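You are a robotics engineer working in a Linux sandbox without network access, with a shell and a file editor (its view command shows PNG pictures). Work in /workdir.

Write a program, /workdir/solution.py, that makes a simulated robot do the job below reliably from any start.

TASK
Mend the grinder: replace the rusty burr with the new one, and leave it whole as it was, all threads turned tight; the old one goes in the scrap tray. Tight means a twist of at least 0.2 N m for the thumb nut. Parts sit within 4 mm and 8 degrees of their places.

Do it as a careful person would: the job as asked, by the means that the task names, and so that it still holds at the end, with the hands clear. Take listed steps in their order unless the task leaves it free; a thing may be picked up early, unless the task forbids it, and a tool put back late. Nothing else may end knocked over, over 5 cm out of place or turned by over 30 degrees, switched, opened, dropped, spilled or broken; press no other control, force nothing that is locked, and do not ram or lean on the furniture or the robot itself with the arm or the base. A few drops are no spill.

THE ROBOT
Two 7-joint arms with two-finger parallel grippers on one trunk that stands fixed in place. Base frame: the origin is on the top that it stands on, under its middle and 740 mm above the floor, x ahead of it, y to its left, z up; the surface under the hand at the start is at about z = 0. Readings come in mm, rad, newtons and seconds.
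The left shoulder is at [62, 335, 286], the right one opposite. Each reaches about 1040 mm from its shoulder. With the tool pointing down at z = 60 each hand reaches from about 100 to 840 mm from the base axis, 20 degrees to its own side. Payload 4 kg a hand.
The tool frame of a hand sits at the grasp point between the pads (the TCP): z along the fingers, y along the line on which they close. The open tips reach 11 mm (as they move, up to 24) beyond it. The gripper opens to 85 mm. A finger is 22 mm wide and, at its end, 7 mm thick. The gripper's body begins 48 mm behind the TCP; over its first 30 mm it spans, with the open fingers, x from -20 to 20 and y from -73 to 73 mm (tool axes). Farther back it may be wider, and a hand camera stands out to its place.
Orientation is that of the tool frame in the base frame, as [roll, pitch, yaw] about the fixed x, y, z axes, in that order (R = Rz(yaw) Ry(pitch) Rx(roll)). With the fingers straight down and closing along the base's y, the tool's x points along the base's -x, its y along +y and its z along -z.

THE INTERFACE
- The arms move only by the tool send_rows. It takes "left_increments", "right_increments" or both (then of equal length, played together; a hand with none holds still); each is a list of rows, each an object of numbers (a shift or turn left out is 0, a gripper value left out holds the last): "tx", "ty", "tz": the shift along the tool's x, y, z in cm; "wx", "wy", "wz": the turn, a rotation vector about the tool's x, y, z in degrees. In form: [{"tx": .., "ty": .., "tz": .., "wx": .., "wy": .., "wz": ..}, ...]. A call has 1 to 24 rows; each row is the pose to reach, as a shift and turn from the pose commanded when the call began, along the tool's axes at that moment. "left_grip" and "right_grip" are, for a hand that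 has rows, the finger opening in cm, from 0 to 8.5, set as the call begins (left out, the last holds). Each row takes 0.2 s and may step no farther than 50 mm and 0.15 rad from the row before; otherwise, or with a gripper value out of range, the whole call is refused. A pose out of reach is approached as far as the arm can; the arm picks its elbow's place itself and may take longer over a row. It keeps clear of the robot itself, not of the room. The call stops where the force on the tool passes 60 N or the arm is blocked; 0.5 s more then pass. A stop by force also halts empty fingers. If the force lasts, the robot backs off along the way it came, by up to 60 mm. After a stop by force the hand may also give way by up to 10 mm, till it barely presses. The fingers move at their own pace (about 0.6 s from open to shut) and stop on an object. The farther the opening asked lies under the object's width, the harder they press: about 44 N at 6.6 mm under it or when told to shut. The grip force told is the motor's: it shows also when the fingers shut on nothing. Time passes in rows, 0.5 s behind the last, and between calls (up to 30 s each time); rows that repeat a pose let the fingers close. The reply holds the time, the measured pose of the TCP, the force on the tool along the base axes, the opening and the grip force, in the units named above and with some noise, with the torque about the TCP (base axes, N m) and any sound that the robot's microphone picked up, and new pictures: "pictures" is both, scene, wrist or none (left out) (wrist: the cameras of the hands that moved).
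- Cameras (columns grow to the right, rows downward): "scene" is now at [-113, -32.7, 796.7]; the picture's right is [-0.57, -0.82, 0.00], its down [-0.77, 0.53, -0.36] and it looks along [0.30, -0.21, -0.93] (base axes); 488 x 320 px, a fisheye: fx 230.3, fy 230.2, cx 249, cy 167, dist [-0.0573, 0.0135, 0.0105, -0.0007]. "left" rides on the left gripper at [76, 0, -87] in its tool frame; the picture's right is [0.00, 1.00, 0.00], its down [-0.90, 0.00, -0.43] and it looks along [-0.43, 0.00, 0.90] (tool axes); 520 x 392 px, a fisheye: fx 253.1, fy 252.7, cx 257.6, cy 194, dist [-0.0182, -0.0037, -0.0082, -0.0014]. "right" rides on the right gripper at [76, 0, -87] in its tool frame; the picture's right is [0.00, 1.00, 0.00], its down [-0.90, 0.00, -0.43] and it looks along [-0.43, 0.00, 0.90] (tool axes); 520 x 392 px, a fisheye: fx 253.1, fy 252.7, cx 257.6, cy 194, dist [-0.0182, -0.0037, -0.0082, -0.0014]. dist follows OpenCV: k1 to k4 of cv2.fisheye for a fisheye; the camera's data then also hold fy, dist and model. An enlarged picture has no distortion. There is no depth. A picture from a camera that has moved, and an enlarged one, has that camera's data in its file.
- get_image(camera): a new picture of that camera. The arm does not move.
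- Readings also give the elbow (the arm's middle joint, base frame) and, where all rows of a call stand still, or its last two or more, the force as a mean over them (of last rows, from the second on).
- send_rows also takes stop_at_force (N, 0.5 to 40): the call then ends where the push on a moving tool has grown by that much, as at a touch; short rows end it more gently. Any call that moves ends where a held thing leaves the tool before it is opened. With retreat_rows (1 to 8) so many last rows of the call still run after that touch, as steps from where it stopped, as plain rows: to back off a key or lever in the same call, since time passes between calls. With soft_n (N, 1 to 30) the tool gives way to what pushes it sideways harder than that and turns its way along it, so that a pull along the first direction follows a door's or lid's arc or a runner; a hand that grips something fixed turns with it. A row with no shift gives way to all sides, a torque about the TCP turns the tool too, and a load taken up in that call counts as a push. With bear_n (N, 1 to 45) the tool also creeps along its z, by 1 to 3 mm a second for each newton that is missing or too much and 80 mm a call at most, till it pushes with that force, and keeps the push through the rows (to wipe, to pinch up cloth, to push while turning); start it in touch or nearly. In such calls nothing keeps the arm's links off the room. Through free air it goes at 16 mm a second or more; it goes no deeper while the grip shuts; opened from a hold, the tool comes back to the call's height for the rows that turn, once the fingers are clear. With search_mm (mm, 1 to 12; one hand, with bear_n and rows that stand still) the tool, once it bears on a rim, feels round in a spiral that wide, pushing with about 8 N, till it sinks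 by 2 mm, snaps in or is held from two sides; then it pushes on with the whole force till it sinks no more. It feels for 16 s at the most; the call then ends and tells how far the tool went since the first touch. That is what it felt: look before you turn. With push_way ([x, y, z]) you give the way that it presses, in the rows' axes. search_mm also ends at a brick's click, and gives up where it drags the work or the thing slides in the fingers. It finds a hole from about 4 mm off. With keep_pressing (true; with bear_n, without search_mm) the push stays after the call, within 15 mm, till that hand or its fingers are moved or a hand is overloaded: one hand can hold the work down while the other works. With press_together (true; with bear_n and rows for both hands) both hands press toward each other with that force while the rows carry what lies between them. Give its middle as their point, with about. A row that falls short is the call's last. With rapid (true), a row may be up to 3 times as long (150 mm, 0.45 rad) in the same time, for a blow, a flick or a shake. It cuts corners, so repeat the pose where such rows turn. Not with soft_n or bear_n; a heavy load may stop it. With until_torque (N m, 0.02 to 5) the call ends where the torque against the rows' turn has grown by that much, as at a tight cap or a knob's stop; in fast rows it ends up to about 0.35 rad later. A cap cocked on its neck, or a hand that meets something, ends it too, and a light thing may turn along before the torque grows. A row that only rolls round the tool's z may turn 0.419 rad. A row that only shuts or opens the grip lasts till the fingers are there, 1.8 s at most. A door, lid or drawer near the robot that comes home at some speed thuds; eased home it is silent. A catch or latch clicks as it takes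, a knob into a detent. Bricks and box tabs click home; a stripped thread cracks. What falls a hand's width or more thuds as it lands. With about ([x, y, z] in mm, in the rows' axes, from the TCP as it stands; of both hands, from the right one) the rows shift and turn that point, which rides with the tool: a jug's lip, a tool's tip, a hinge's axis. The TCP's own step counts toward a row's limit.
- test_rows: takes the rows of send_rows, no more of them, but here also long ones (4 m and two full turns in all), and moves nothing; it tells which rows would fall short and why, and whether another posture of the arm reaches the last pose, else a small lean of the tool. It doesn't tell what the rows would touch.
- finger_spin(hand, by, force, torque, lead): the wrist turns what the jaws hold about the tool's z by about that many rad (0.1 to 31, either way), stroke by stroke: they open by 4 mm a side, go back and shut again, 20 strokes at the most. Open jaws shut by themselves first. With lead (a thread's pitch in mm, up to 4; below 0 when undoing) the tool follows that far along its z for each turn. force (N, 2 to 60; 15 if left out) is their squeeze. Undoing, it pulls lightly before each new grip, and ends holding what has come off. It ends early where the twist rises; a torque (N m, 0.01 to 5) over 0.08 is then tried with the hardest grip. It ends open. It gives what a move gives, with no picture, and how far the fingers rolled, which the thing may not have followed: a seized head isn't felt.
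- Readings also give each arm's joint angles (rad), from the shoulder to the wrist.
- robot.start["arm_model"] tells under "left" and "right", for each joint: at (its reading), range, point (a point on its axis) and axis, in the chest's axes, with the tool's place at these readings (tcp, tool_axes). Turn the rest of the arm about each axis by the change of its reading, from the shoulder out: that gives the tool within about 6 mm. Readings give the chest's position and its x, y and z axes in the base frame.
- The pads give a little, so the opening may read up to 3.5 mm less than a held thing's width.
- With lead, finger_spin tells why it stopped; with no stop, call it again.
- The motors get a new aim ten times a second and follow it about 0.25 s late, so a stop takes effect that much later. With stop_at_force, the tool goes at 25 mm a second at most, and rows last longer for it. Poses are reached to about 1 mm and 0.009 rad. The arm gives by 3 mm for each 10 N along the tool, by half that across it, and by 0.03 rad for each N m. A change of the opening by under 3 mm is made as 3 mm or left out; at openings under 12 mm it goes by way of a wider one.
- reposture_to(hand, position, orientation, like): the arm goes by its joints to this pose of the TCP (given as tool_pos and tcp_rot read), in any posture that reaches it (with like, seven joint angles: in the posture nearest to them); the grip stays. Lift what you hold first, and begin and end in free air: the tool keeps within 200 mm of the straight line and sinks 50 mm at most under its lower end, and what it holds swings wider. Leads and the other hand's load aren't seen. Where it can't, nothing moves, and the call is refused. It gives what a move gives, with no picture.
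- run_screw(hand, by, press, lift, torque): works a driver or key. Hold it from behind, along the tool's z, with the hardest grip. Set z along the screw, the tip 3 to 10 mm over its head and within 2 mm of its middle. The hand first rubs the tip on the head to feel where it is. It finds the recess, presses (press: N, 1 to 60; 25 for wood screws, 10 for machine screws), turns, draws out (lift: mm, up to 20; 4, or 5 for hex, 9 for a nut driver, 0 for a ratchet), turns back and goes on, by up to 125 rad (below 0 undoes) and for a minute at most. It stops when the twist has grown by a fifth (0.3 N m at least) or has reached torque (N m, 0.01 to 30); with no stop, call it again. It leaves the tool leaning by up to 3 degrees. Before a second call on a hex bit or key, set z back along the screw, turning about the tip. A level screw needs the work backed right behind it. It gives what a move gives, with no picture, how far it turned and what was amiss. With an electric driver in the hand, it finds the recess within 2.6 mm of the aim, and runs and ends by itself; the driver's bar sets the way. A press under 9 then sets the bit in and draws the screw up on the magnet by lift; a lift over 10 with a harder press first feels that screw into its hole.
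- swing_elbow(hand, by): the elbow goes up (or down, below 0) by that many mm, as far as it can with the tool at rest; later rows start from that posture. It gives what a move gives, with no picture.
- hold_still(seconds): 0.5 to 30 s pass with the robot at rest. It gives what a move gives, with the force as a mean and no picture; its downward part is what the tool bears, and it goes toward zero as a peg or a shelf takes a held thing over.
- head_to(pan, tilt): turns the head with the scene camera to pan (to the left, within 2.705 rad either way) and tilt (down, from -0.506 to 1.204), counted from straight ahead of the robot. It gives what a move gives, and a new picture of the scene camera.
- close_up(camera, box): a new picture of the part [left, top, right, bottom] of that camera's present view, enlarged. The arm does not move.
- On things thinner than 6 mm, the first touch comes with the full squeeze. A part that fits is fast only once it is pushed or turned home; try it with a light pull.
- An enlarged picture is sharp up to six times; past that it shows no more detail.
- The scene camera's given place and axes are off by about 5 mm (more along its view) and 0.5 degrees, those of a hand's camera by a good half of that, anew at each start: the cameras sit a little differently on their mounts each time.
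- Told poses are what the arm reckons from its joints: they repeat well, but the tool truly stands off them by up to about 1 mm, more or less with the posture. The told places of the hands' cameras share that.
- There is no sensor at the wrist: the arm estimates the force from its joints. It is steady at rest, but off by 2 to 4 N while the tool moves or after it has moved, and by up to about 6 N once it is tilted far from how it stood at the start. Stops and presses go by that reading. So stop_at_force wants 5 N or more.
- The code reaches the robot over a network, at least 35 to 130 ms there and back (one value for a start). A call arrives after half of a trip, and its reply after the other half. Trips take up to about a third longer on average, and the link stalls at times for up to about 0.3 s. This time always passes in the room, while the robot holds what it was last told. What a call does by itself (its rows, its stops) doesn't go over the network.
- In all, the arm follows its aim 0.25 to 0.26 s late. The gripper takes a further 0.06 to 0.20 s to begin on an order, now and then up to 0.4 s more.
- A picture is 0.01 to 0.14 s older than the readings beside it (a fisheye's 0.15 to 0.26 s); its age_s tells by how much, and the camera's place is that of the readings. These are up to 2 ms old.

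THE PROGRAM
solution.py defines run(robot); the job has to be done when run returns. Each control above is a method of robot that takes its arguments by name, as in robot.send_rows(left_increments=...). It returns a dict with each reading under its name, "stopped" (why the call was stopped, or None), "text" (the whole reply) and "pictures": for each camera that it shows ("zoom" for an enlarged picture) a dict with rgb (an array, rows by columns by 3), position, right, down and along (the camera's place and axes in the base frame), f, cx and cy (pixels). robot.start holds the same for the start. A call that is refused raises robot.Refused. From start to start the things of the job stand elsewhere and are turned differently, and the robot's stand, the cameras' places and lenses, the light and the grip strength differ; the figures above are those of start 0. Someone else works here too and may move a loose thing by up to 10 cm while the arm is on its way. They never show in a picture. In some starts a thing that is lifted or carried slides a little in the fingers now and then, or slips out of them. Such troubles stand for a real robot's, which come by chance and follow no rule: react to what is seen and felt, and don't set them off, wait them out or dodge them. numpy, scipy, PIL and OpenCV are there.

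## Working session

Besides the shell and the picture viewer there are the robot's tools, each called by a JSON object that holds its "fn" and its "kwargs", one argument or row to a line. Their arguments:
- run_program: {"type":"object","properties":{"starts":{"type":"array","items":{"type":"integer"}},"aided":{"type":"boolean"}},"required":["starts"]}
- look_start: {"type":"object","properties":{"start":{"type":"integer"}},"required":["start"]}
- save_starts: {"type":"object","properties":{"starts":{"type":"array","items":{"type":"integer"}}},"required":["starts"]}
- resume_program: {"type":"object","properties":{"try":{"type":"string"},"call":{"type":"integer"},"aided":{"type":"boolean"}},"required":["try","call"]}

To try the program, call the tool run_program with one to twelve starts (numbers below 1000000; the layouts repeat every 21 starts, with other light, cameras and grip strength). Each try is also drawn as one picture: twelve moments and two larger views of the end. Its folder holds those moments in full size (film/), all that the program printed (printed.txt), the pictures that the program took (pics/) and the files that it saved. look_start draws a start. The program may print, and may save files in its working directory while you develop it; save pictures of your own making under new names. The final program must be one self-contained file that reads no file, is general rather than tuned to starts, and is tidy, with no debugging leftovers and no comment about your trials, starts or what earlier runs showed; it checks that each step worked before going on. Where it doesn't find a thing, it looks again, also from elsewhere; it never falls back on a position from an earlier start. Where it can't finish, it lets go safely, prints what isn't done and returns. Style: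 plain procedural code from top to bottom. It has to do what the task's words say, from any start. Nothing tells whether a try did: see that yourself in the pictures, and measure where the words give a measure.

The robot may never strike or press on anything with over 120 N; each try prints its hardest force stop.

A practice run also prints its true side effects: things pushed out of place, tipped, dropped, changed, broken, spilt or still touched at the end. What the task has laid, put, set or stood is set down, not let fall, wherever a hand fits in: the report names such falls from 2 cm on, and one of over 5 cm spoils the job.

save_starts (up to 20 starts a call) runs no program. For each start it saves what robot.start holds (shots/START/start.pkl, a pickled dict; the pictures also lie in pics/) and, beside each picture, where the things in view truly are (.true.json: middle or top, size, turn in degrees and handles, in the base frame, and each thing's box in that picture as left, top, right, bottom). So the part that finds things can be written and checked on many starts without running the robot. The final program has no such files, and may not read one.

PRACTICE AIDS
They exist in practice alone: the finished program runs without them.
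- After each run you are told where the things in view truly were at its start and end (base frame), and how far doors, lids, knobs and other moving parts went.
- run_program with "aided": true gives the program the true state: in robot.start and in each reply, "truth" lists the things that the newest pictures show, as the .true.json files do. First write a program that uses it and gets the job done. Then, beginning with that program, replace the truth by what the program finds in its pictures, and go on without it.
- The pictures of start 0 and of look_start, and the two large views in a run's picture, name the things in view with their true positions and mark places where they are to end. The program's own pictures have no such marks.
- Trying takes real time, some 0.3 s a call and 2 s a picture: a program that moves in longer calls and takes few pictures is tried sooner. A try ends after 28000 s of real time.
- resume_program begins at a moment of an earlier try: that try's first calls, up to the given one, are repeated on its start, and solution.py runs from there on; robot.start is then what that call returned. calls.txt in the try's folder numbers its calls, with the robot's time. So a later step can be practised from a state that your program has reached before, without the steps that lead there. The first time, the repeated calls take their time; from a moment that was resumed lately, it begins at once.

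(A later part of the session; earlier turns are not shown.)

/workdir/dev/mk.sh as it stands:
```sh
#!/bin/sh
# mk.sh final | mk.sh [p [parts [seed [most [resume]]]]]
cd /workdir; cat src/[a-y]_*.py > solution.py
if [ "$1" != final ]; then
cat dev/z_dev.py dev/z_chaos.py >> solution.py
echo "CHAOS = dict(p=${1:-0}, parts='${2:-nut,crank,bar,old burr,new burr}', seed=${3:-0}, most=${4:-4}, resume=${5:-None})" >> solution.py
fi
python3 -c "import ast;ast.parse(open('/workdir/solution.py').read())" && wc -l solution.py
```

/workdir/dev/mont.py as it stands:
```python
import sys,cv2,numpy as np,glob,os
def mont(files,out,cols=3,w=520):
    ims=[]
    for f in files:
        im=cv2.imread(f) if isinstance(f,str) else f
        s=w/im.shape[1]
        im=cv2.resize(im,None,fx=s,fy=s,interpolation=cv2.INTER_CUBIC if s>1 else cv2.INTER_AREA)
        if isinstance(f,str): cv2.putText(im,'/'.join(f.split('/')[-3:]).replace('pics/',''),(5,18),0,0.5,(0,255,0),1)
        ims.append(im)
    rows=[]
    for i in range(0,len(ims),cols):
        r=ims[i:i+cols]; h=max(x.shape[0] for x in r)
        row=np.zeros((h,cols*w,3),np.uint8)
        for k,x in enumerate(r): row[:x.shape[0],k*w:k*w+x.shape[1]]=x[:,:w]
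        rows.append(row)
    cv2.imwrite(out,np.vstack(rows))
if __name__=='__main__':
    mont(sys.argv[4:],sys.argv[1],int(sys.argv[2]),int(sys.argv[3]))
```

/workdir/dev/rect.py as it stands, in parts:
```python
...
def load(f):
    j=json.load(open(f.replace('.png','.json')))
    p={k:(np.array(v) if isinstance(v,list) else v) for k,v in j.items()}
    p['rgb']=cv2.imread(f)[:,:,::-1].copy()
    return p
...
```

```bash
cd /workdir && cat src/f_job.py
```

```text
# ---------------------------------------------------------------- handling parts

# A hold is its middle, the ways round that the fingers may close on it, and the width there.
# Only a part's first hold is exact enough for the shaft; the others are for a part that has fallen.
ROUND = [turn("z", angle) for angle in range(0, 360, 30)]
ACROSS = [turn("z", 0), turn("z", 180)]
THROUGH = [turn("x", 90), turn("x", -90)]
ANY = []  # the nut is nearly a ball, and may be taken from any side
BURR_HOLDS = [((0, 0, 35), ROUND, 22), ((0, 0, 5), ROUND, 39), ((0, 0, 24), THROUGH, 48)]
HOLDS = {
    "nut": [((0, 0, 7), ROUND, 25), ((0, 0, 10), ANY, 26.3)],
    "old burr": BURR_HOLDS,
    "new burr": BURR_HOLDS,
    "bar": [((x, 0, 5.5), ACROSS, 22) for x in (0, 28, -28, 50, -50, 66, -66)] + [((x, 0, 5), THROUGH, 10) for x in (20, -20, 55, -55)],
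    "crank": [((1, 0, 5.5), ACROSS, 22), ((83, 0, 30), ROUND, 24), ((45, 0, 5.5), ACROSS, 18)]
             + [((x, 0, 4.5), THROUGH, 9) for x in (45, 0)],
}
STANDS = 32  # a part set down at this slant still tips on to its base
HOVER = 60


def ways_round(name, ways):
    """A hold's ways for the part as it lies: on a round part, they are turned so that the fingers close on the level."""
    part = S.pose[name]
    if ways is ANY:
        return [inv(part) @ shift(*part[:3, 3]) @ turn("z", angle) for angle in range(0, 360, 15)]
    level = np.degrees(np.arctan2(part[2, 1], part[2, 0])) if tilt(part) > 12 else 15
    return [turn("z", level) @ way for way in ways] if SYMMETRY[name] < 90 else ways


def grips(name):
    """Poses of the hand in the part's frame, each with its width and its hold's rank, the handiest first."""
    part, options = S.pose[name], []
    for rank, (centre, ways, width) in enumerate(HOLDS[name]):
        for way in ways_round(name, ways):
            roll = abs((part @ way)[2, 1])
            for lean, aside, depth in grid(range(-180, 180, 15), (0, 6, -6), (4, 1)) if roll < 0.72 else ():
                G = shift(*centre) @ way @ hand_pose((0, 0, 0), 0, lean) @ shift(aside, 0, depth - TIP)
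                T = part @ G
                if hand_lean(T) < LEAN and abs(twist(T)) < TWIST and sum(np.less(gap(T, P), (8, 20)).all() for P in S.failed) < 2:
                    cost = hand_lean(T) + (twist(T) / 30) ** 2 + 5 * abs(aside) - 4 * depth + 100 * roll + 25 * min(rank, 2)
                    options.append((cost, G, width, rank))
    return [option[1:] for option in sorted(options, key=lambda option: option[0])]


def workable(T, width, points):
    """Whether the hand can come down on T, opened for a part of that width."""
    return abs(twist(T)) < TWIST and hand_lean(T) < LEAN \
        and all(clearance(raised(T, by), width + SPARE, points) > 0 for by in (0, 10, 25, 50, 100, 150)) and reachable(T)


def free_spots(name):
    """Bare places on the table for a part, the handiest first."""
    places = grid(np.arange(170, 600, 20), np.arange(-300, 420, 20), [0])
    points = thinned(obstacles(name), 4000)[:, :2]
    room = np.array([norm(points - place[:2], axis=1).min() for place in places]) - SHAPES[name].radius
    reach = norm(places[:, :2] - SHOULDER[S.hand], axis=1)
    wanted = 65 if slant(name, S.pose[name]) < STANDS else 130
    cost = norm(places[:, :2] - S.pose["body"][:2, 3], axis=1) + ((reach - 380) / 12) ** 2 + 3 * np.maximum(wanted - room, 0)
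    cost[(room < 25) | (reach < 230) | ~on_table(places, 130)] = np.inf
    spots = []
    while len(spots) < 4 and cost.min() < np.inf:
        spots.append(places[cost.argmin()])
        cost[norm(places - spots[-1], axis=1) < 90] = np.inf
    return spots


def slant(name, T):
    """How far a part is from upright; the bar is the same either way up."""
    return min(tilt(T), 180 - tilt(T)) if name == "bar" else tilt(T)


def righted(name, R):
    """A turn that leaves a part nearly upright, made exactly so."""
    if slant(name, R) > 12:
        return R
    axis = unit(np.cross(R[:3, 2], (0, 0, np.sign(R[2, 2]))))
    return nudge(np.r_[0, 0, 0, axis * np.radians(slant(name, R))]) @ R


def targets(name, where, G, spots, allowed=180):
    """Poses for the part at a destination, in the grip G and within a slant: the most upright and handiest first."""
    if where == "shaft":
        seat = S.pose["body"] @ S.seat[name]
        poses = [seat @ turn("z", angle) for angle in range(0, 360, SYMMETRY[name])]
        poses.sort(key=lambda T: gap(T, seat)[1] if name == "bar" else abs(twist(T @ G)))
        return [T for T in poses if hand_lean(T @ G) < 15]
    turns = [righted(name, hand_pose((0, 0, 0), 0, lean) @ inv(G)) for lean in (0, 15, -15, 30, -30, 45)]
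    turns.sort(key=lambda R: slant(name, R) > 1 if where == "tray" else (slant(name, R) + 5) // 10)
    wanted = twist(S.pose["body"] @ S.seat[name] @ G) if name == "crank" else np.clip(twist(S.pose[name] @ G), -60, 60)
    poses = []
    for R in [R for R in turns if slant(name, R) < allowed]:
        for place in [middle("tray")] if where == "tray" else spots:
            for angle in sorted(range(-120, 121, 40), key=lambda angle: abs(wrap(angle - wanted))):
                yaw = polar(place)[1] + angle - hand_yaw(R @ G)
                poses.append(resting(name, turn("z", yaw) @ R, place, floor_under(name, place)))
    return poses


def plan(name, where):
    """A grip, its width and where it takes the part: to its destination, or else to a better place on the table."""
    unwind()
    everything, others, spots = obstacles(), obstacles(name), free_spots(name)
    options, free = grips(name), {}
    stops = [(where, 181 if where == "tray" else 1), ("table", STANDS), ("table", slant(name, S.pose[name]) - 55), ("table", 181)]
    for stop, allowed in stops:
        for index, (G, width, rank) in enumerate(options):
            goals = [] if free.get(index) is False or (stop == "shaft" and rank > 0) else targets(name, stop, G, spots, allowed)
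            if goals and index not in free:
                free[index] = workable(S.pose[name] @ G, width, everything)
            if goals and free[index] and any(workable(raised(T @ G, 3), width, others) for T in goals):
                return G, width, stop
    return None


def pick(name, G, width):
    """Grip a part and lift it clear; False if that didn't work."""
    planned = S.pose[name]
    grip(max(width + SPARE, 40))
    if not travel(raised(planned @ G, HOVER)):
        S.failed += [planned @ G] * 2
        return False
    for thing in ("body", name) if name in S.seated else (name,):
        if not see(thing):
            search(thing)
            return False
    distance, angle = gap(planned, S.pose[name])
    if distance > 8 or angle > 16:
        return False
    T = S.pose[name] @ G
    grip(width + SPARE)
    move(raised(T, 30))
    feel(T, 4.0)
    if gap(T, tool(S.hand))[0] < 4:
        grip(0)
        if abs(opening(S.hand) - width) < 3.5:
            return lift(name)
        grip(width + SPARE)
    S.failed.append(T)
    move(raised(S.aim, HOVER))
    return False


def lift(name):
    """Raise the gripped part until it is free; where it sticks, put it back."""
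    T, before = S.aim, S.pose[name]
    S.held, S.held_width, S.in_hand = name, opening(S.hand), inv(tool(S.hand)) @ before
    S.seated.pop(name, None)
    low = underside(name, before)
    if not feel(raised(T, SHAFT_TIP + 12 - low if low > 60 else 30), 4.0, 12) and S.held:
        move(T, 4.0)
        S.failed.append(T)
        release()
        keep(name, before)
    return S.held is not None


def release():
    """Open the fingers and draw the hand up."""
    S.held = None
    grip(S.held_width + SPARE)
    move(raised(S.aim, HOVER))
    grip(max(S.held_width + SPARE, 40))


def steer(T):
    """Go to T and make up for the sideways error that the arm reports; gives the pose to command."""
    aim = T
    for _ in range(3):
        if not feel(aim, 4.0):
            break
        error = (T[:3, 3] - tool(S.hand)[:3, 3]) * (1, 1, 0)
        if norm(error) < 0.35:
            break
        aim = shift(*0.7 * error) @ aim
    return aim


def first_goal(where):
    """The handiest pose for the held part at a destination that the hand can reach, or None."""
    name, G = S.held, inv(S.in_hand)
    points, spots = obstacles(name), free_spots(name)
    return next((T for T in targets(name, where, G, spots) if workable(raised(T @ G, 3), S.held_width, points)), None)


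def set_down(where):
    """Set the held part on the table or into the tray; False if it slipped out on the way."""
    name = S.held
    for _ in range(5):
        goal = first_goal(where)
        if goal is None:
            where = "table"
            continue
        arrived = travel(raised(goal @ inv(S.in_hand), 45))
        if S.held and where == "tray":
            before = middle("tray")
            if not see("tray"):
                search("tray")
            arrived = arrived and norm(middle("tray") - before) < 10
        if not S.held:
            return False
        if not arrived:
            continue
        see_held()
        T = goal @ inv(S.in_hand)
        if gap(T, S.aim)[1] > 5 and not workable(raised(T, 3), S.held_width, obstacles(name)):
            continue
        move(raised(T, 14))
        feel(raised(T, -3))
        if not S.held:
            return False
        if underside(name, S.pose[name]) < underside(name, goal) + 8:
            keep(name, shift(*(S.pose[name][:3, 3] - goal[:3, 3]) * (1, 1, 0)) @ goal)
            release()
            if slant(name, goal) > 1 or not see(name):
                search(name)
            return True
        if where == "table":
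            S.fixtures.append(middle(name, goal) + grid(*[np.arange(-20, 21, 4)] * 3))
        move(raised(S.aim, 45))
    raise RuntimeError(f"the {name} could not be set down")


def insert():
    """Put the held part on the shaft; where it won't go on, it is set back on the table."""
    name = S.held
    for miss in [(0, 0), (0, 0), (0, 0), (0.8, 0), (-0.8, 0), (0, 0.8), (0, -0.8)]:
        goal = first_goal("shaft")
        if goal is None:
            break
        on_body, entry = inv(S.pose["body"]) @ goal, SHAFT_TIP - goal[2, 3]
        travel(raised(goal @ inv(S.in_hand), entry + 22))
        if S.held and not see("body"):
            search("body")
        if not S.held:
            return False
        if gap(S.pose["body"] @ on_body, goal)[0] > 8:
            continue
        if not see_held():
            break
        goal = S.pose["body"] @ on_body
        T = shift(*miss) @ goal @ inv(S.in_hand)
        if hand_lean(T) > 15:
            break
        aim = steer(raised(T, entry + 3))
        if S.held:
            feel(raised(aim, -entry - 6), 2.5)
        if not S.held:
            return False
        see_held()
        if S.pose[name][2, 3] < goal[2, 3] + 2.5:
            keep(name, goal)
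            release()
            if not (see("body") and see(name)):
                search(name)
            return True
        feel(raised(S.aim, SHAFT_TIP + 12 - S.pose[name][2, 3]), 4.0, 15)
        if not S.held:
            return False
    set_down("table")
    return False


def is_seated(name):
    if name not in S.seated:
        return False
    seat = S.pose["body"] @ S.seat[name]
    return S.pose[name][2, 3] < seat[2, 3] + 2 and gap(twin(name, S.pose[name], seat), seat)[1] < (20 if name == "nut" else 7.5)


def bring(name, where):
    """Take a part to the table, the tray or the shaft, as often as it takes."""
    S.failed = []
    for _ in range(14):
        if name not in S.pose:
            search(name)
        if is_seated(name) if where == "shaft" else where == "table" and underside(name, S.pose[name]) < 10:
            return
        choice = plan(name, where)
        if choice and pick(name, *choice[:2]):
            placed = insert() if choice[2] == "shaft" else set_down(choice[2])
        else:
            placed = choice is None
        if placed and where == "tray" and in_tray(middle(name)):
            return
        if choice is None and not dig_out(name, where):
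            break
    raise RuntimeError(f"the {name} could not be brought to the {where}")


def dig_out(name, where):
    """Get at a part that has fallen into the hopper by taking off what sits above it; False if nothing does."""
    above = [part for part in ("crank", "bar") if part in S.seated and part != name]
    if not above or name in S.seated or underside(name, S.pose[name]) < 60:
        return False
    for part in above + [name]:
        bring(part, "table")
    for part in above[::-1] if where == "shaft" else ():
        bring(part, "shaft")
    return True


# ---------------------------------------------------------------- the nut

PITCH = 1.0
NUT_HOME = 162  # height of the nut's underside when it is tight
NUT_FREE = 168  # and before its thread takes
NUT_WIDTH = 25
STROKE = 240


def over_nut(height, angle):
    return twisted(apply(S.pose["body"], [0, 0, height + 3 + TIP]), angle)


def come_to_nut(angle):
    """Measure the nut and put the open fingers round it; gives its height."""
    for _ in range(4):
        unwind()
        grip(NUT_WIDTH + SPARE + 4)
        before = S.pose["body"]
        travel(raised(over_nut(NUT_FREE, angle), 45))
        if not see("body"):
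            search("body")
        elif gap(before, S.pose["body"])[0] < 8 and see("nut"):
            height = float(np.clip(S.pose["nut"][2, 3], NUT_HOME, NUT_FREE))
            move(raised(over_nut(height, angle), 22))
            if feel(over_nut(height, angle), 4.0):
                S.held_width = NUT_WIDTH
                return height
            move(raised(S.aim, 45))
    raise RuntimeError("the fingers could not be put round the nut")


def spin_nut(strokes):
    """Run the nut up its thread by so many strokes of the wrist, or down if they are negative."""
    way = np.sign(strokes)
    angles = np.linspace(-STROKE / 2, STROKE / 2, 12) * way
    height = come_to_nut(angles[0])
    for stroke in range(abs(strokes)):
        if stroke:
            send([over_nut(height, angle) for angle in angles[-2::-1]])
        grip(0)
        held = abs(opening(S.hand) - NUT_WIDTH) < 3
        climb = np.clip(height + way * PITCH * (STROKE / 2 + way * angles) / 360, NUT_HOME, NUT_FREE)
        turned = held and send([over_nut(z, angle) for z, angle in zip(climb[1:], angles[1:])])
        height = climb[-1]
        grip(NUT_WIDTH + 11)
        if not turned:
            break
    release()
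    if not see("body"):
        search("body")
    if not see("nut"):
        search("nut")


def take_nut_off():
    """Unscrew the nut, turning on for as long as it won't lift."""
    for _ in range(4):
        if "nut" not in S.seated:
            break
        spin_nut(int(np.ceil(max(NUT_FREE - S.pose["nut"][2, 3], 0) / PITCH * 360 / STROKE + 0.5)))
        S.failed = []
        choice = "nut" in S.seated and S.pose["nut"][2, 3] > NUT_FREE - 1 and plan("nut", "table")
        if choice and pick("nut", *choice[:2]):
            set_down("table")
        if "nut" not in S.pose:
            search("nut")
    bring("nut", "table")


def tighten_nut():
    """Run the nut down, then turn it till the wrist feels the twist; False if it isn't tight then."""
    for _ in range(3):
        strokes = int((min(S.pose["nut"][2, 3] - 0.5, NUT_FREE) - NUT_HOME - 0.5) / PITCH * 360 / STROKE)
        if strokes < 2:
            break
        spin_nut(-strokes)
        if "nut" not in S.seated:
            return False
    for _ in range(5):
        come_to_nut(0)
        note(S.robot.finger_spin(hand=S.hand, by=6.28, force=20, torque=0.4, lead=PITCH))
        S.aim, felt = tool(S.hand), "rose to the torque" in S.now["text"]
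        release()
        if see("body") and see("nut") and felt and S.pose["nut"][2, 3] < NUT_HOME + 1.5:
            return True
    return False


# ---------------------------------------------------------------- the job

def begin(robot):
    S.robot, S.now = robot, robot.start
    S.lens = dict(robot.start["pictures"])
    S.on_hand = {hand: inv(tool(hand)) @ camera_pose(S.lens[hand]) for hand in HANDS}
    S.mount = {camera: np.eye(4) for camera in S.lens}
    S.table_tint = {camera: table_tint(picture) for camera, picture in S.lens.items()}
    S.calibrated, S.pose, S.last_seen, S.in_reach, S.failed, S.held = set(), {}, {}, {}, [], None
    S.fixtures = [lathe([(55, z) for z in range(0, 500, 15)]).reshape(-1, 3) + (*post, 0) for post in POSTS]
    S.seat = {"old burr": shift(z=94), "new burr": shift(z=94), "bar": shift(z=143), "crank": shift(z=153), "nut": shift(z=NUT_FREE)}
    S.seated = {**{part: S.seat[part] for part in ("old burr", "bar", "crank")}, "nut": shift(z=NUT_HOME)}
    for hand in HANDS:
        S.hand, S.aim = hand, tool(hand)
        park()
    boxes = [centre + grid(*np.linspace(-size, size, 6).T) for centre, size in hand_boxes(85)]
    S.fixtures.append(apply(tool("right"), np.vstack(boxes)))


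def survey():
    """Find everything on the table, and which way the crank points."""
    wide = overview()
    find_table(wide)
    find_leaflet(wide)
    for name in ("body", "tray", "new burr"):
        found = spot_in(name, "scene", wide)
        if found:
            keep(name, found[0])
        else:
            search(name)
    for _ in range(3):
        calibrate()
        if S.calibrated:
            break
        search("body")
    if not (S.calibrated and search_shaft("crank")):
        raise RuntimeError("the grinder could not be measured")
    S.seat["crank"] = S.seat["crank"] @ turn("z", 90 * round(heading(S.seated["crank"]) / 90))
    locate("new burr")
    locate("tray")


def let_go():
    """Lower whatever is still in the hand on to a bare place."""
    name = S.held
    for place in free_spots(name)[:1]:
        travel(shift(*place[:2] - middle(name)[:2], 0) @ S.aim)
    if S.held:
        feel(raised(S.aim, -underside(name, S.pose[name]) - 3), 4.0)
    release()


def run(robot):
    begin(robot)
    try:
        survey()
        take_nut_off()
        bring("crank", "table")
        bring("bar", "table")
        bring("old burr", "tray")
        bring("new burr", "shaft")
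        bring("bar", "shaft")
        bring("crank", "shaft")
        for _ in range(3):
            bring("nut", "shaft")
            if tighten_nut():
                break
        else:
            raise RuntimeError("the nut is not tight")
        print("Done: the new burr is in, the nut is tight and the rusty burr is in the tray.")
    except (RuntimeError, robot.Refused) as trouble:
        print(f"The grinder is not mended: {trouble}.")
        if S.held:
            let_go()
    park()
```

```bash
cd /workdir && cat dev/z_dev.py dev/z_chaos.py dev/odd.sh dev/lab.py dev/ed.py
```

```text
# ---- development logging
import pickle, time, traceback
_N = {'body':'coffee grinder','old burr':'rusty burr','new burr':'new burr','bar':'bridge bar','crank':'grinder crank','nut':'thumb nut','tray':'scrap tray','leaflet':'leaflet'}
_L = SimpleNamespace(file=None, depth=0, calls=0, truth={}, fits=[], clock=0, zooms=0)
def _log(*a):
    print(f"{_L.clock:6.1f} #{_L.calls:<4d}" + '  '*_L.depth, *a, file=_L.file, flush=True)
def _p(name, T):
    s = f"{np.round(T[:3,3],1).tolist()} h{heading(T):.0f} t{tilt(T):.1f}"
    t = _L.truth.get(_N[name])
    if t: s += f" [true d{np.round(middle(name,T)-t['centre'],1).tolist()} h{t['yaw']:.0f} t{t.get('tilt')}]"
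    return s
class _Robot:
    def __init__(s, r): s.r = r; s.start = r.start; s.Refused = r.Refused
    def __getattr__(s, k):
        def f(**kw):
            _L.calls += 1
            r = getattr(s.r, k)(**kw)
            _L.clock = r.get('clock', _L.clock)
            if r.get('pictures') and 'truth' in r: _L.truth = {x['name']: x for x in r['truth']}
            if k == 'test_rows':
                if 'every row' not in r['text']: _log('unreachable:', r['text'][:110])
            elif k == 'reposture_to': _log('reposture', S.now['left_joint angles'], '->', r['left_joint angles'], r['stopped'])
            elif k != 'close_up':
                extra = [l[:160] for l in r['text'].split('\n') if l and not l.startswith(('clock','left_','right_','chest','head','left joints','right joints','Picture','picture'))]
                if r.get('stopped') or (extra and k != 'head_to'): _log('*', k, r['left_tool_pos'], 'F', r['left_contact_force'], 'w', r['left_gripper_width'], extra)
            return r
        return f
def _wrap(n, show=None, enter=True):
    g = globals()[n]
    def f(*a, **k):
        args = ','.join(str(x) for x in a if isinstance(x, (str, int)))
        if enter: _log(f'{n}({args})')
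        _L.depth += 1
        try: r = g(*a, **k)
        finally: _L.depth -= 1
        if show: _log(f'{n}({args}) ->', show(r, *a))
        return r
    globals()[n] = f
_look = look
def look(camera, point, radius):
    v = _look(camera, point, radius); v.call = _L.calls; v.index = _L.zooms; _L.zooms += 1; v.width = opening('left'); return v
_best_fit = best_fit
def best_fit(name, guesses, views, *a, **k):
    T, m = _best_fit(name, guesses, views, *a, **k)
    e, c = agreement(name, T, views)
    _log(f"fit {name} {views[0].camera}{[v.call for v in views]} {'held ' if S.held == name else ''}q={m:.2f} e={e:.2f} c={c:.2f}", _p(name, T))
    _L.fits.append(dict(name=name, T=T, q=m, guesses=guesses, pose=dict(S.pose), seated=dict(S.seated), table=S.table, fixtures=S.fixtures, held=S.held, mount=dict(S.mount), tint=S.table_tint, truth=_L.truth,
        views=[dict(call=v.call, index=v.index, eye=v.eye, camera=v.camera, focal=v.focal, centre=v.centre, size=v.size, fingers=v.fingers, width=v.width) for v in views]))
    return T, m
_feel = feel
def feel(T, *a, **k):
    r = _feel(T, *a, **k)
    if _L.depth and S.held: _log('feel', r, 'aim', np.round(T[:3,3],1).tolist(), 'off', np.round(tool(S.hand)[:3,3]-T[:3,3],2).tolist(), 'F', S.now['left_contact_force'])
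    return r
for _n in ('search', 'bring', 'spin_nut', 'set_down', 'survey', 'overview', 'tighten_nut', 'search_shaft', 'dig_out'): _wrap(_n)
_wrap('pick', lambda r, *a: f"{r} w={opening(S.hand)}", False)
_wrap('insert', lambda r: r)
_wrap('plan', lambda r, n, w: r and f"{r[2]} w{r[1]} lean {hand_lean(S.pose[n] @ r[0]):.0f} twist {twist(S.pose[n] @ r[0]):.0f} grip {np.round(r[0][:3,3],1).tolist()}", False)
_wrap('calibrate', lambda r: f"{S.calibrated} {np.round(S.mount['left'][:3,3],2).tolist()} {np.round(Rotation.from_matrix(S.mount['left'][:3,:3]).as_rotvec(degrees=True),2).tolist()} " + _p('body', S.pose['body']))
_wrap('steer', lambda r, T: f"err {np.round(tool(S.hand)[:3,3]-T[:3,3],2).tolist()} bias {np.round(r[:2,3]-T[:2,3],2).tolist()} ang {gap(tool(S.hand),T)[1]:.2f}", False)
_wrap('see_held', lambda r: f"{r} in hand {np.round(S.in_hand[:3,3],2).tolist()} tilt {180-tilt(S.in_hand):.1f}", False)
_wrap('lose', lambda r, n: np.round(S.last_seen[n][:3,3]).tolist(), False)
_run = run
def run(robot):
    _L.file = open('log.txt', 'w'); t0 = time.process_time()
    try: _run(_Robot(robot))
    except Exception:
        _log(traceback.format_exc()); print(traceback.format_exc()[-400:])
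    finally:
        _log('cpu', round(time.process_time()-t0)); pickle.dump(_L.fits, open('fits.pkl', 'wb'))

# ---- development: injected drops, saved states and resuming
import copy
_C = SimpleNamespace(rng=None, at=None, states={}, step=0, drops=0)
_send, _lift = send, lift
def lift(name):
    if _C.rng is None: _C.rng = np.random.default_rng(int(abs(S.pose['body'][:2, 3]).sum() * 1000) + CHAOS['seed'])
    _C.at = None
    if CHAOS['parts'] == 'one': CHAOS['parts'] = str(_C.rng.choice(['nut', 'crank', 'bar', 'old burr,new burr']))
    if _C.drops < CHAOS['most'] and name in CHAOS['parts'] and _C.rng.random() < CHAOS['p']:
        _C.at = _L.clock + (_C.rng.uniform(1.0, 5.5) if _C.rng.random() < 0.8 else _C.rng.uniform(5, 11))
    return _lift(name)
def send(poses, **options):
    if not S.held: _C.at = None
    if _C.at is None or len(poses) < 2: return _send(poses, **options)
    if CHAOS['p'] > 1:
        off = np.array([norm((P @ S.in_hand)[:2, 3] - S.pose['body'][:2, 3]) for P in poses])
        ks = [k for k in range(len(poses) - 1) if 8 < off[k + 1] < 65]
        if not ks: return _send(poses, **options)
        k = int(_C.rng.choice(ks)); P = blend(poses[k], poses[k + 1], _C.rng.random()); poses = poses[:k + 1] + [P] * 3; k += 2
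    elif _L.clock + 0.2 * len(poses) < _C.at: return _send(poses, **options)
    else: k = int(np.clip((_C.at - _L.clock) / 0.2, 0, len(poses) - 2))
    _C.at = None; name = S.held
    if k and not _send(poses[:k], **options): return False
    if not S.held: return False
    _C.drops += 1
    _log(f'CHAOS drop {name} from', np.round(S.pose[name][:3, 3] - S.pose['body'][:3, 3]).tolist())
    _send(poses[k:k + 3], left_grip=(S.held_width + 6) / 10)
    grip(0)
    if S.held: lose(S.held)
    return False
def _snapshot():
    _C.states[_L.calls] = (_C.step, copy.deepcopy({k: v for k, v in vars(S).items() if k not in ('robot', 'now')}))
_plan, _search = plan, search
def plan(name, where):
    _snapshot(); return _plan(name, where)
def search(name):
    if name in FALLEN and 'body' in S.pose and not S.held: _snapshot()
    _search(name)
    t = _L.truth.get(_N[name])
    if t and name in FALLEN: _log('FOUND', name, 'rel', np.round(np.subtract(t['centre'], S.pose['body'][:3, 3])).tolist(), _p(name, S.pose[name]))
_ORDER = [("nut", "table"), ("crank", "table"), ("bar", "table"), ("old burr", "tray"), ("new burr", "shaft"), ("bar", "shaft"), ("crank", "shaft"), ("nut", "shaft")]
_bring = bring
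def bring(name, where):
    if _L.depth == 0 and (name, where) in _ORDER: _C.step = _ORDER.index((name, where))
    return _bring(name, where)
_run0 = _run
def _run(robot):
    try:
        if not CHAOS.get('resume'): return _run0(robot)
        folder, call, steps = CHAOS['resume']
        step, state = pickle.load(open(f'/workdir/runs/{folder}/states.pkl', 'rb'))[call]
        vars(S).update(state); S.robot, S.now, _L.calls = robot, robot.start, call
        note(robot.hold_still(seconds=0.5))
        for name, where in _ORDER[step:step + steps]: bring(name, where)
        print('resumed steps done')
    finally:
        pickle.dump(_C.states, open('states.pkl', 'wb'))
#!/bin/sh
# unusual events of runs
for d in "$@"; do echo "== $d $(grep -c unreachable $d/log.txt) unreach, $(grep -c 'steer()' $d/log.txt) steers, $(grep -c reposture $d/log.txt) repost, $(tail -1 $d/log.txt)"
grep -E "CHAOS|FOUND|-> False|-> None|dig_out|Traceback|Error|plan.*(lean [1-9][0-9]|w(39|24|18|10|9|23) |shaft. -> table)|\* send_rows" $d/log.txt | grep -vE "changed by as much|^.*insert.. -> False|feel False" | sed -E 's/; the commanded.*//; s/send_rows//; s/ +/ /g; s/^ *[0-9.]+ //; s/F \[[^]]*\] //; s/stopped in row (.*) \(left hand\):/r\1/; s/ grip \[.*//; s/(FOUND.*rel \[[^]]*\]) \[[^]]*\]/\1/; s/\.0([],])/\1/g' | cut -c1-130 | head -${N:-14}; done
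import sys,pickle,glob,json,time,os; sys.path.insert(0,'/workdir/dev')
os.environ['OPENBLAS_NUM_THREADS']='1'
for f in sorted(glob.glob('/workdir/src/[a-y]_*.py')): exec(compile(open(f).read(),f,'exec'))
from mont import mont
np.set_printoptions(precision=2,suppress=True,linewidth=200)
NAMES={'body':'coffee grinder','old burr':'rusty burr','new burr':'new burr','bar':'bridge bar','crank':'grinder crank','nut':'thumb nut','tray':'scrap tray','leaflet':'leaflet'}
def overlay(view,items,text=''):
    im=np.clip(view.image[:,:,::-1],0,255).astype(np.uint8).copy()
    for name,T in items:
        for u in project(view,outline(members(name,T),view,500)[:,:3]): cv2.circle(im,tuple(np.round(u*16).astype(int)),12,(0,255,0),-1,cv2.LINE_AA,4)
    cv2.putText(im,text,(5,im.shape[0]-10),0,0.7,(255,255,0),2)
    return im
def records(run):
    return pickle.load(open(f'/workdir/runs/{run}/fits.pkl','rb'))
def zoom_file(run,d):
    files=sorted(glob.glob(f'/workdir/runs/{run}/pics/*_zoom.png'),key=lambda f:int(f.split('/')[-1][:-9]))
    if 'index' in d: return files[d['index']]
    calls=[int(l.split()[0]) for l in open(f'/workdir/runs/{run}/calls.txt') if 'close_up' in l]
    return files[calls.index(d['call'])]
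def restore(run,r):
    S.pose=dict(r['pose']); S.seated=dict(r['seated']); S.table=r['table']; S.fixtures=r['fixtures']; S.held=r['held']; S.mount=dict(r['mount']); S.table_tint=r['tint']; S.hand='left'; S.calibrated={'left'}
    views=[]
    for d in r['views']:
        f=zoom_file(run,d)
        j=json.load(open(f.replace('.png','.json'))); j['rgb']=cv2.imread(f)[:,:,::-1].copy()
        S.now={'left_gripper_width':d['width'],'left_tool_pos':[0,0,0],'left_tcp_rot':[0,0,0]}
        if d['fingers']:
            F=d['fingers'][0][0]; S.now.update(left_tool_pos=F[:3,3],left_tcp_rot=Rotation.from_matrix(F[:3,:3]).as_euler('xyz'))
        v=make_view(j,d['camera']); v.eye=d['eye']; v.call=d['call']; views.append(v)
    return views
def rec(run,call,k=0):
    return [r for r in records(run) if call in [v['call'] for v in r['views']]][k]
def show(items,cols=3,w=520):
    ims=[]
    for run,call in items:
        r=rec(run,call); v=[v for v in restore(run,r) if v.call==call][0]
        ims.append(overlay(v,[(r['name'],r['T'])],f"{run[4:]} #{call} {r['name']} q={r['q']:.2f}"))
    mont(ims,'/tmp/a.png',cols,w)
class FakeRobot:
    class Refused(Exception): pass
    def test_rows(s,**k): return {'text':'every row is in reach'}
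def load_state(run,call):
    step,st=pickle.load(open(f'/workdir/runs/{run}/states.pkl','rb'))[call]
    vars(S).update(st); S.robot=FakeRobot()
    S.now={'left_gripper_width':85,'left_tool_pos':S.aim[:3,3],'left_tcp_rot':Rotation.from_matrix(S.aim[:3,:3]).as_euler('xyz'),'left_joint angles':[-np.radians(polar(S.aim[:3,3])[1]),0,0,0,0,0,-np.radians(twist(S.aim))]}
def say_plan(n,w):
    t=time.time(); r=plan(n,w)
    print(n,w,r and f"{r[2]} w{r[1]} lean {hand_lean(S.pose[n] @ r[0]):.0f} twist {twist(S.pose[n] @ r[0]):.0f} grip {np.round(r[0][:3,3],1).tolist()}",round(time.time()-t,1),'s')
    return r
D='/workdir/src/d_motion.py'; F='/workdir/src/f_job.py'; E_='/workdir/src/e_finding.py'; C='/workdir/src/c_vision.py'; B='/workdir/src/b_shapes.py'; A='/workdir/src/a_geometry.py'
def sub(path, old, new, count=1):
    s=open(path).read()
    assert s.count(old)>=1, (path, old[:60])
    open(path,'w').write(s.replace(old,new,count))
def between(path, start, end, new):
    s=open(path).read()
    i=s.index(start); j=s.index(end,i)
    open(path,'w').write(s[:i]+new+s[j:])
```

```bash
cd /workdir && for s in 12 14 17 15 20; do echo == $s; grep -n -i "state\|bring\|drop" runs/022_start$s/log.txt | head -30; done
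```

```text
== 12
32: 186.4 #111    CHAOS drop nut from [25.0, 48.0, 188.0]
42: 216.6 #136  bring(nut,table)
43: 216.6 #136  bring(crank,table)
55: 245.3 #157  bring(bar,table)
66: 271.4 #178  bring(old burr,tray)
78: 301.7 #200  bring(new burr,shaft)
110: 366.5 #254  bring(bar,shaft)
127: 394.9 #278  bring(crank,shaft)
146: 425.3 #304  bring(nut,shaft)
179: 521.6 #368      CHAOS drop nut from [65.0, 51.0, 197.0]
229: 659.4 #478      CHAOS drop nut from [17.0, 31.0, 198.0]
== 14
38: 220.6 #122    CHAOS drop nut from [39.0, -5.0, 188.0]
== 17
31: 175.4 #110    CHAOS drop nut from [41.0, 0.0, 188.0]
== 15
40: 200.1 #122  bring(nut,table)
41: 200.1 #122  bring(crank,table)
53: 226.1 #144  bring(bar,table)
61: 241.4 #159      CHAOS drop bar from [11.0, 31.0, 189.0]
99: 365.3 #238  bring(old burr,tray)
112: 396.8 #260  bring(new burr,shaft)
132: 427.6 #287  bring(bar,shaft)
== 20
44: 216.4 #129  bring(nut,table)
45: 216.4 #129  bring(crank,table)
56: 243.7 #150  bring(bar,table)
63: 260.3 #164      CHAOS drop bar from [49.0, -11.0, 188.0]
73: 294.8 #190  bring(old burr,tray)
85: 325.9 #212  bring(new burr,shaft)
120: 393.7 #269  bring(bar,shaft)
178: 487.4 #360      CHAOS drop bar from [77.0, -18.0, 198.0]
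195: 542.1 #399      CHAOS drop bar from [43.0, -18.0, 223.0]
```

```bash
cd /workdir && dev/mk.sh 0 nut 0 0 "('022_start17',112,1)" && python3 -c "
import pickle
for r in (12,14,17,15,20):
    print(r, {k:v[0] for k,v in pickle.load(open(f'runs/022_start{r}/states.pkl','rb')).items()})
"
```

```text
1588 solution.py
12 {95: 0, 113: 0, 136: 1, 157: 2, 178: 3, 200: 4, 211: 4, 216: 4, 227: 4, 254: 5, 278: 6, 304: 7, 316: 7, 327: 7, 345: 7, 356: 7, 370: 7, 393: 7, 405: 7, 428: 7, 447: 7, 457: 7, 466: 7, 480: 7}
14 {37: 0, 108: 0, 124: 0}
17 {96: 0, 112: 0}
15 {95: 0, 111: 0, 122: 1, 144: 2, 161: 2, 238: 3, 260: 4, 287: 5, 292: 5, 347: 5, 353: 5, 397: 5, 403: 5, 518: 5, 524: 5, 558: 5, 564: 5, 716: 5, 721: 5}
20 {37: 0, 106: 0, 129: 1, 150: 2, 166: 2, 190: 3, 212: 4, 223: 4, 228: 4, 242: 4, 269: 5, 291: 5, 295: 5, 299: 5, 303: 5, 307: 5, 311: 5, 315: 5, 318: 5, 322: 5, 326: 5, 329: 5, 348: 5, 362: 5, 386: 5}
```

{"fn": "resume_program", "kwargs": {
  "try": "022_start17",
  "call": 112,
  "aided": true
}}

```text
start 17: the program ran to its end; ended at 966 s after 445 calls; force stops 0; side effects: none; picture: runs/023_start17/film.png
truly, at the start (base frame, mm): coffee grinder middle [333.0, 186.0, 88.0], turned -102.0 degrees; new burr middle [227.0, -19.0, 24.0], turned -6.0 degrees; bridge bar middle [337.0, 185.0, 148.0], turned -102.0 degrees; grinder crank middle [328.0, 144.0, 174.0], turned -102.0 degrees; thumb nut middle [337.0, 185.0, 173.0], turned -102.0 degrees; rusty burr middle [337.0, 185.0, 118.0], turned -102.0 degrees; scrap top [405.0, -152.0, 4.0], turned 55.0 degrees; scrap tray middle [405.0, -152.0, 13.0], turned 55.0 degrees; leaflet middle [663.0, -73.0, 133.0], turned -80.0 degrees
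truly, at the end (base frame, mm): coffee grinder middle [333.0, 186.0, 88.0], turned -102.0 degrees; new burr middle [227.0, -19.0, 24.0], turned -6.0 degrees; bridge bar middle [350.0, 20.0, 5.0], turned -127.0 degrees; grinder crank middle [429.0, 360.0, 21.0], turned -76.0 degrees; thumb nut middle [505.0, 206.0, 12.0], turned 117.0 degrees; rusty burr middle [336.0, 186.0, 118.0], turned -102.0 degrees; scrap top [405.0, -152.0, 4.0], turned 55.0 degrees; leaflet middle [663.0, -73.0, 133.0], turned -80.0 degrees; scrap tray middle [405.0, -152.0, 13.0], turned 55.0 degrees
resumed steps done
```

```bash
cd /workdir && cut -c1-190 runs/023_start17/log.txt | head -120
```

```text
 178.6 #113  bring(nut,table)
 178.6 #113    search(nut)
 181.6 #115      search_shaft(nut)
 183.2 #119        fit body left[118, 119] q=0.64 e=0.64 c=0.73 [336.8, 185.9, -0.0] h-101 t0.0 [true d[3.8, -0.1, -0.0] h-102 t0]
 183.2 #120        fit nut left[120] q=0.00 e=0.07 c=0.00 [336.6, 185.8, 167.2] h-85 t0.6 [true d[-22.3, 1.7, 61.7] h61 t118]
 186.1 #124      fit nut left[124] q=0.00 e=0.12 c=0.00 [404.5, -194.6, 4.0] h8 t0.0 [true d[45.5, -378.6, -101.5] h61 t118]
 186.1 #125      fit nut left[125] q=0.00 e=0.04 c=0.00 [429.0, -104.6, 4.0] h13 t0.0 [true d[70.0, -288.6, -101.5] h61 t118]
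 200.6 #134      fit nut left[128, 131, 134] q=0.66 e=0.66 c=0.86 [369.4, 184.8, 123.3] h-173 t118.4 [true d[0.3, 0.1, 0.8] h61 t118]
 200.6 #134    FOUND nut rel [22.0, -2.0, 117.0] [369.4, 184.8, 123.3] h-173 t118.4 [true d[0.3, 0.1, 0.8] h61 t118]
 200.6 #134    plan(nut,table) -> None
 200.6 #134    dig_out(nut,table)
 200.6 #134      bring(crank,table)
 200.6 #136        plan(crank,table) -> table w22 lean 1 twist -73 grip [1.0, 0.0, 25.2]
 234.3 #141          fit body left[140, 141] q=0.74 e=0.74 c=0.73 [336.4, 185.7, -0.0] h-101 t0.0 [true d[3.4, -0.3, -0.0] h-102 t0]
 234.3 #142          fit crank left[142] q=0.83 e=0.83 c=0.98 [336.3, 185.8, 153.0] h-101 t0.3 [true d[-0.0, -0.3, -0.3] h-102 t0]
 243.1 #147          feel True aim [336.1, 185.0, 213.3] off [-0.42, 0.01, 0.04] F [0.5, -0.5, -1.1]
 243.1 #147        pick(crank,22) -> True w=22.0
 243.1 #147        set_down(table)
 246.7 #150            fit crank left[150] held q=0.74 e=0.74 c=0.91 [419.3, 401.2, 44.7] h-76 t0.2 [true d[-0.3, 0.4, 0.1] h-76 t0]
 246.7 #150          see_held() -> True in hand [-0.26, -0.19, 26.32] tilt 0.1
 250.5 #152          feel True aim [419.6, 400.5, 23.3] off [-0.03, 0.14, 2.58] F [-1.0, -0.9, 6.9]
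 254.8 #156          fit crank left[156] q=0.73 e=0.73 c=0.93 [419.2, 401.1, -0.0] h-76 t0.0 [true d[0.5, 0.4, -0.5] h-76 t0]
 254.8 #156      bring(bar,table)
 254.8 #158        plan(bar,table) -> table w22 lean 0 twist -73 grip [0.0, 0.0, 25.2]
 259.8 #162          fit body left[161, 162] q=0.71 e=0.71 c=0.75 [336.7, 185.8, -0.0] h-101 t0.0 [true d[3.7, -0.2, -0.0] h-102 t0]
 259.8 #163          fit bar left[163] q=0.81 e=0.81 c=0.97 [336.4, 186.1, 142.7] h-101 t0.3 [true d[0.4, 0.1, -0.3] h-102 t0]
 269.1 #168          feel True aim [336.3, 186.2, 213.5] off [-0.19, -0.3, 0.74] F [0.1, -1.5, -2.6]
 269.1 #168        pick(bar,22) -> True w=22.0
 269.1 #168        set_down(table)
 272.4 #171            fit bar left[171] held q=0.82 e=0.82 c=0.88 [349.4, 20.7, 44.9] h-127 t0.2 [true d[0.3, 0.7, -0.1] h-127 t0]
 272.4 #171          see_held() -> True in hand [0.31, -0.03, 25.81] tilt 0.1
 276.2 #173          feel True aim [350.2, 20.3, 22.8] off [-0.31, 0.09, 2.39] F [-0.2, -0.4, 4.7]
 280.3 #177          fit bar left[177] q=0.92 e=0.92 c=0.92 [349.7, 19.9, 0.0] h-127 t0.0 [true d[-0.3, -0.1, 0.0] h-127 t0]
 280.3 #177      bring(nut,table)
 280.3 #178          unreachable: left hand would fall short: row 9, 10, 11 (row 9: joint 4 at its end (1 is at the shoulder); short by 2.0 mm a
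 280.3 #179          unreachable: left hand would fall short: row 9, 10, 11 (row 9: joint 4 at its end (1 is at the shoulder); short by 5.0 mm a
 280.3 #181        plan(nut,table) -> table w25 lean 13 twist -149 grip [-21.8, -2.4, 1.1]
 286.2 #184          fit nut left[184] q=0.41 e=0.70 c=0.63 [369.3, 184.9, 122.7] h-174 t118.2 [true d[0.2, 0.2, 0.2] h61 t118]
 286.2 #184          search(nut)
 286.2 #184            lose(nut) -> [369.0, 185.0, 123.0]
 289.5 #186            search_shaft(nut)
 291.7 #190              fit body left[189, 190] q=0.63 e=0.63 c=0.73 [336.4, 185.6, 0.0] h-101 t0.0 [true d[3.4, -0.4, 0.0] h-102 t0]
 291.7 #191              fit nut left[191] q=0.06 e=0.10 c=0.21 [336.5, 185.6, 164.0] h-82 t0.4 [true d[-22.6, 1.6, 58.5] h61 t118]
 297.5 #195            fit nut left[195] q=0.00 e=0.12 c=0.00 [404.5, -194.3, 4.0] h9 t0.0 [true d[45.5, -378.3, -101.5] h61 t118]
 297.5 #196            fit nut left[196] q=0.00 e=0.00 c=0.00 [425.6, -103.2, 26.0] h-111 t153.8 [true d[64.8, -292.0, -101.3] h61 t118]
 311.7 #205            fit nut left[199, 202, 205] q=0.70 e=0.70 c=0.88 [369.3, 185.0, 122.5] h-173 t118.4 [true d[0.2, 0.3, -0.0] h61 t118]
 311.7 #205          FOUND nut rel [23.0, -2.0, 117.0] [369.3, 185.0, 122.5] h-173 t118.4 [true d[0.2, 0.3, -0.0] h61 t118]
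 311.7 #205        pick(nut,25) -> False w=85.2
 311.7 #206          unreachable: left hand would fall short: row 9, 10, 11 (row 9: the arm would meet the robot's body; short by 7.0 mm and 0.1
 311.7 #207          unreachable: left hand would fall short: row 9, 10, 11 (row 9: the arm would meet the robot's body; short by 8.0 mm and 0.2
 311.7 #209        plan(nut,table) -> table w25 lean 13 twist -149 grip [-21.8, -2.6, 1.1]
 336.5 #213          fit nut left[213] q=0.45 e=0.76 c=0.69 [369.0, 184.8, 122.5] h-174 t118.5 [true d[-0.1, 0.1, 0.1] h61 t118]
 336.5 #213          search(nut)
 336.5 #213            lose(nut) -> [369.0, 185.0, 122.0]
 340.1 #215            search_shaft(nut)
 342.4 #219              fit body left[218, 219] q=0.62 e=0.62 c=0.73 [336.7, 185.7, -0.0] h-101 t0.0 [true d[3.7, -0.3, -0.0] h-102 t0]
 342.4 #220              fit nut left[220] q=0.06 e=0.12 c=0.18 [336.8, 185.7, 162.4] h-83 t0.8 [true d[-22.4, 1.7, 56.9] h61 t118]
 348.1 #224            fit nut left[224] q=0.00 e=0.12 c=0.00 [404.0, -194.7, 4.0] h10 t0.0 [true d[45.0, -378.7, -101.5] h61 t118]
 348.1 #225            fit nut left[225] q=0.00 e=0.01 c=0.00 [426.5, -101.6, 26.0] h-112 t154.1 [true d[65.4, -290.2, -101.3] h61 t118]
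 362.4 #234            fit nut left[228, 231, 234] q=0.68 e=0.68 c=0.90 [369.3, 185.0, 122.7] h-173 t118.3 [true d[0.2, 0.3, 0.3] h61 t118]
 362.4 #234          FOUND nut rel [22.0, -2.0, 117.0] [369.3, 185.0, 122.7] h-173 t118.3 [true d[0.2, 0.3, 0.3] h61 t118]
 362.4 #234        pick(nut,25) -> False w=85.2
 362.4 #235          unreachable: left hand would fall short: row 9, 10, 11 (row 9: the arm would meet the robot's body; short by 7.0 mm and 0.1
 362.4 #236          unreachable: left hand would fall short: row 9, 10, 11 (row 9: the arm would meet the robot's body; short by 8.0 mm and 0.2
 362.4 #238        plan(nut,table) -> table w25 lean 13 twist -149 grip [-21.8, -2.6, 1.1]
 387.5 #242          fit nut left[242] q=0.49 e=0.80 c=0.67 [369.2, 184.9, 122.5] h-174 t118.6 [true d[0.1, 0.2, 0.0] h61 t118]
 387.5 #242          search(nut)
 387.5 #242            lose(nut) -> [369.0, 185.0, 123.0]
 390.7 #244            search_shaft(nut)
 393.0 #248              fit body left[247, 248] q=0.63 e=0.63 c=0.74 [336.5, 185.6, -0.0] h-101 t0.0 [true d[3.5, -0.4, -0.0] h-102 t0]
 393.0 #249              fit nut left[249] q=0.06 e=0.12 c=0.18 [336.5, 185.9, 162.6] h-107 t0.2 [true d[-22.6, 1.9, 57.1] h61 t118]
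 398.8 #253            fit nut left[253] q=0.00 e=0.13 c=0.00 [404.3, -194.5, 4.0] h10 t0.0 [true d[45.3, -378.5, -101.5] h61 t118]
 398.8 #254            fit nut left[254] q=0.00 e=0.00 c=0.00 [429.0, -104.1, 25.8] h-110 t152.6 [true d[68.4, -293.1, -101.4] h61 t118]
 413.1 #263            fit nut left[257, 260, 263] q=0.71 e=0.71 c=0.89 [369.5, 185.0, 122.4] h-173 t118.4 [true d[0.4, 0.2, -0.1] h61 t118]
 413.1 #263          FOUND nut rel [22.0, -2.0, 117.0] [369.5, 185.0, 122.4] h-173 t118.4 [true d[0.4, 0.2, -0.1] h61 t118]
 413.1 #263        pick(nut,25) -> False w=84.9
 413.1 #264          unreachable: left hand would fall short: row 9, 10, 11 (row 9: the arm would meet the robot's body; short by 7.0 mm and 0.1
 413.1 #265          unreachable: left hand would fall short: row 9, 10, 11 (row 9: the arm would meet the robot's body; short by 9.0 mm and 0.2
 413.1 #267        plan(nut,table) -> table w25 lean 13 twist -149 grip [-21.8, -2.5, 1.1]
 439.0 #271          fit nut left[271] q=0.44 e=0.72 c=0.58 [369.1, 185.0, 123.5] h-169 t119.5 [true d[0.1, 0.2, 0.8] h61 t118]
 439.0 #271          search(nut)
 439.0 #271            lose(nut) -> [369.0, 185.0, 122.0]
 442.6 #273            search_shaft(nut)
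 444.9 #277              fit body left[276, 277] q=0.63 e=0.63 c=0.74 [336.9, 185.4, -0.0] h-101 t0.0 [true d[3.9, -0.6, -0.0] h-102 t0]
 444.9 #278              fit nut left[278] q=0.07 e=0.15 c=0.17 [337.3, 184.5, 161.8] h-98 t0.4 [true d[-21.8, 0.4, 56.3] h61 t118]
 450.7 #282            fit nut left[282] q=0.00 e=0.12 c=0.00 [404.1, -194.5, 4.0] h10 t0.0 [true d[45.1, -378.5, -101.5] h61 t118]
 450.7 #283            fit nut left[283] q=0.00 e=0.01 c=0.00 [431.0, -103.4, 25.8] h-109 t152.7 [true d[70.2, -292.3, -101.4] h61 t118]
 465.0 #292            fit nut left[286, 289, 292] q=0.70 e=0.70 c=0.89 [369.5, 185.0, 122.2] h-173 t118.4 [true d[0.4, 0.3, -0.3] h61 t118]
 465.0 #292          FOUND nut rel [22.0, -1.0, 117.0] [369.5, 185.0, 122.2] h-173 t118.4 [true d[0.4, 0.3, -0.3] h61 t118]
 465.0 #292        pick(nut,25) -> False w=85.2
 465.0 #293          unreachable: left hand would fall short: row 9, 10, 11 (row 9: the arm would meet the robot's body; short by 7.0 mm and 0.1
 465.0 #294          unreachable: left hand would fall short: row 9, 10, 11 (row 9: the arm would meet the robot's body; short by 8.0 mm and 0.2
 465.0 #296        plan(nut,table) -> table w25 lean 13 twist -149 grip [-21.8, -2.6, 1.1]
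 489.7 #300          fit nut left[300] q=0.47 e=0.77 c=0.66 [369.7, 185.1, 122.3] h-174 t118.6 [true d[0.6, 0.4, -0.2] h61 t118]
 489.7 #300          search(nut)
 489.7 #300            lose(nut) -> [369.0, 185.0, 122.0]
 492.9 #302            search_shaft(nut)
 495.2 #306              fit body left[305, 306] q=0.62 e=0.62 c=0.74 [336.8, 185.8, -0.0] h-101 t0.0 [true d[3.8, -0.2, -0.0] h-102 t0]
 495.2 #307              fit nut left[307] q=0.07 e=0.12 c=0.20 [336.6, 186.0, 163.4] h-79 t0.5 [true d[-22.4, 2.1, 57.9] h61 t118]
 501.0 #311            fit nut left[311] q=0.00 e=0.12 c=0.00 [403.9, -194.8, 4.0] h10 t0.0 [true d[44.9, -378.8, -101.5] h61 t118]
 501.0 #312            fit nut left[312] q=0.00 e=0.04 c=0.00 [439.9, -112.7, 4.0] h10 t0.0 [true d[80.9, -296.7, -101.5] h61 t118]
 515.2 #321            fit nut left[315, 318, 321] q=0.71 e=0.71 c=0.89 [369.4, 184.9, 122.2] h-173 t118.4 [true d[0.3, 0.2, -0.3] h61 t118]
 515.2 #321          FOUND nut rel [22.0, -2.0, 117.0] [369.4, 184.9, 122.2] h-173 t118.4 [true d[0.3, 0.2, -0.3] h61 t118]
 515.2 #321        pick(nut,25) -> False w=84.9
 515.2 #322          unreachable: left hand would fall short: row 9, 10, 11 (row 9: the arm would meet the robot's body; short by 7.0 mm and 0.1
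 515.2 #323          unreachable: left hand would fall short: row 9, 10, 11 (row 9: the arm would meet the robot's body; short by 9.0 mm and 0.2
 515.2 #325        plan(nut,table) -> table w25 lean 13 twist -149 grip [-21.8, -2.5, 1.1]
 540.7 #329          fit nut left[329] q=0.41 e=0.72 c=0.64 [369.1, 184.9, 122.6] h-175 t118.9 [true d[0.1, 0.2, 0.0] h61 t118]
 540.7 #329          search(nut)
 540.7 #329            lose(nut) -> [369.0, 185.0, 122.0]
 543.9 #331            search_shaft(nut)
 546.2 #335              fit body left[334, 335] q=0.63 e=0.63 c=0.74 [336.7, 185.6, -0.0] h-101 t0.0 [true d[3.7, -0.4, -0.0] h-102 t0]
 546.2 #336              fit nut left[336] q=0.07 e=0.11 c=0.21 [336.5, 186.1, 163.2] h-95 t0.2 [true d[-22.5, 2.0, 57.7] h61 t118]
 552.0 #340            fit nut left[340] q=0.00 e=0.12 c=0.00 [403.8, -194.5, 4.0] h10 t0.0 [true d[44.8, -378.5, -101.5] h61 t118]
 552.0 #341            fit nut left[341] q=0.00 e=0.01 c=0.00 [431.5, -107.5, 26.1] h-110 t153.4 [true d[70.7, -296.3, -101.2] h61 t118]
 566.2 #350            fit nut left[344, 347, 350] q=0.69 e=0.69 c=0.87 [369.5, 185.1, 122.6] h-173 t118.3 [true d[0.4, 0.3, 0.1] h61 t118]
 566.2 #350          FOUND nut rel [22.0, -2.0, 117.0] [369.5, 185.1, 122.6] h-173 t118.3 [true d[0.4, 0.3, 0.1] h61 t118]
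 566.2 #350        pick(nut,25) -> False w=85.2
 566.2 #351          unreachable: left hand would fall short: row 9, 10, 11 (row 9: the arm would meet the robot's body; short by 7.0 mm and 0.1
 566.2 #352          unreachable: left hand would fall short: row 9, 10, 11 (row 9: the arm would meet the robot's body; short by 8.0 mm and 0.2
```

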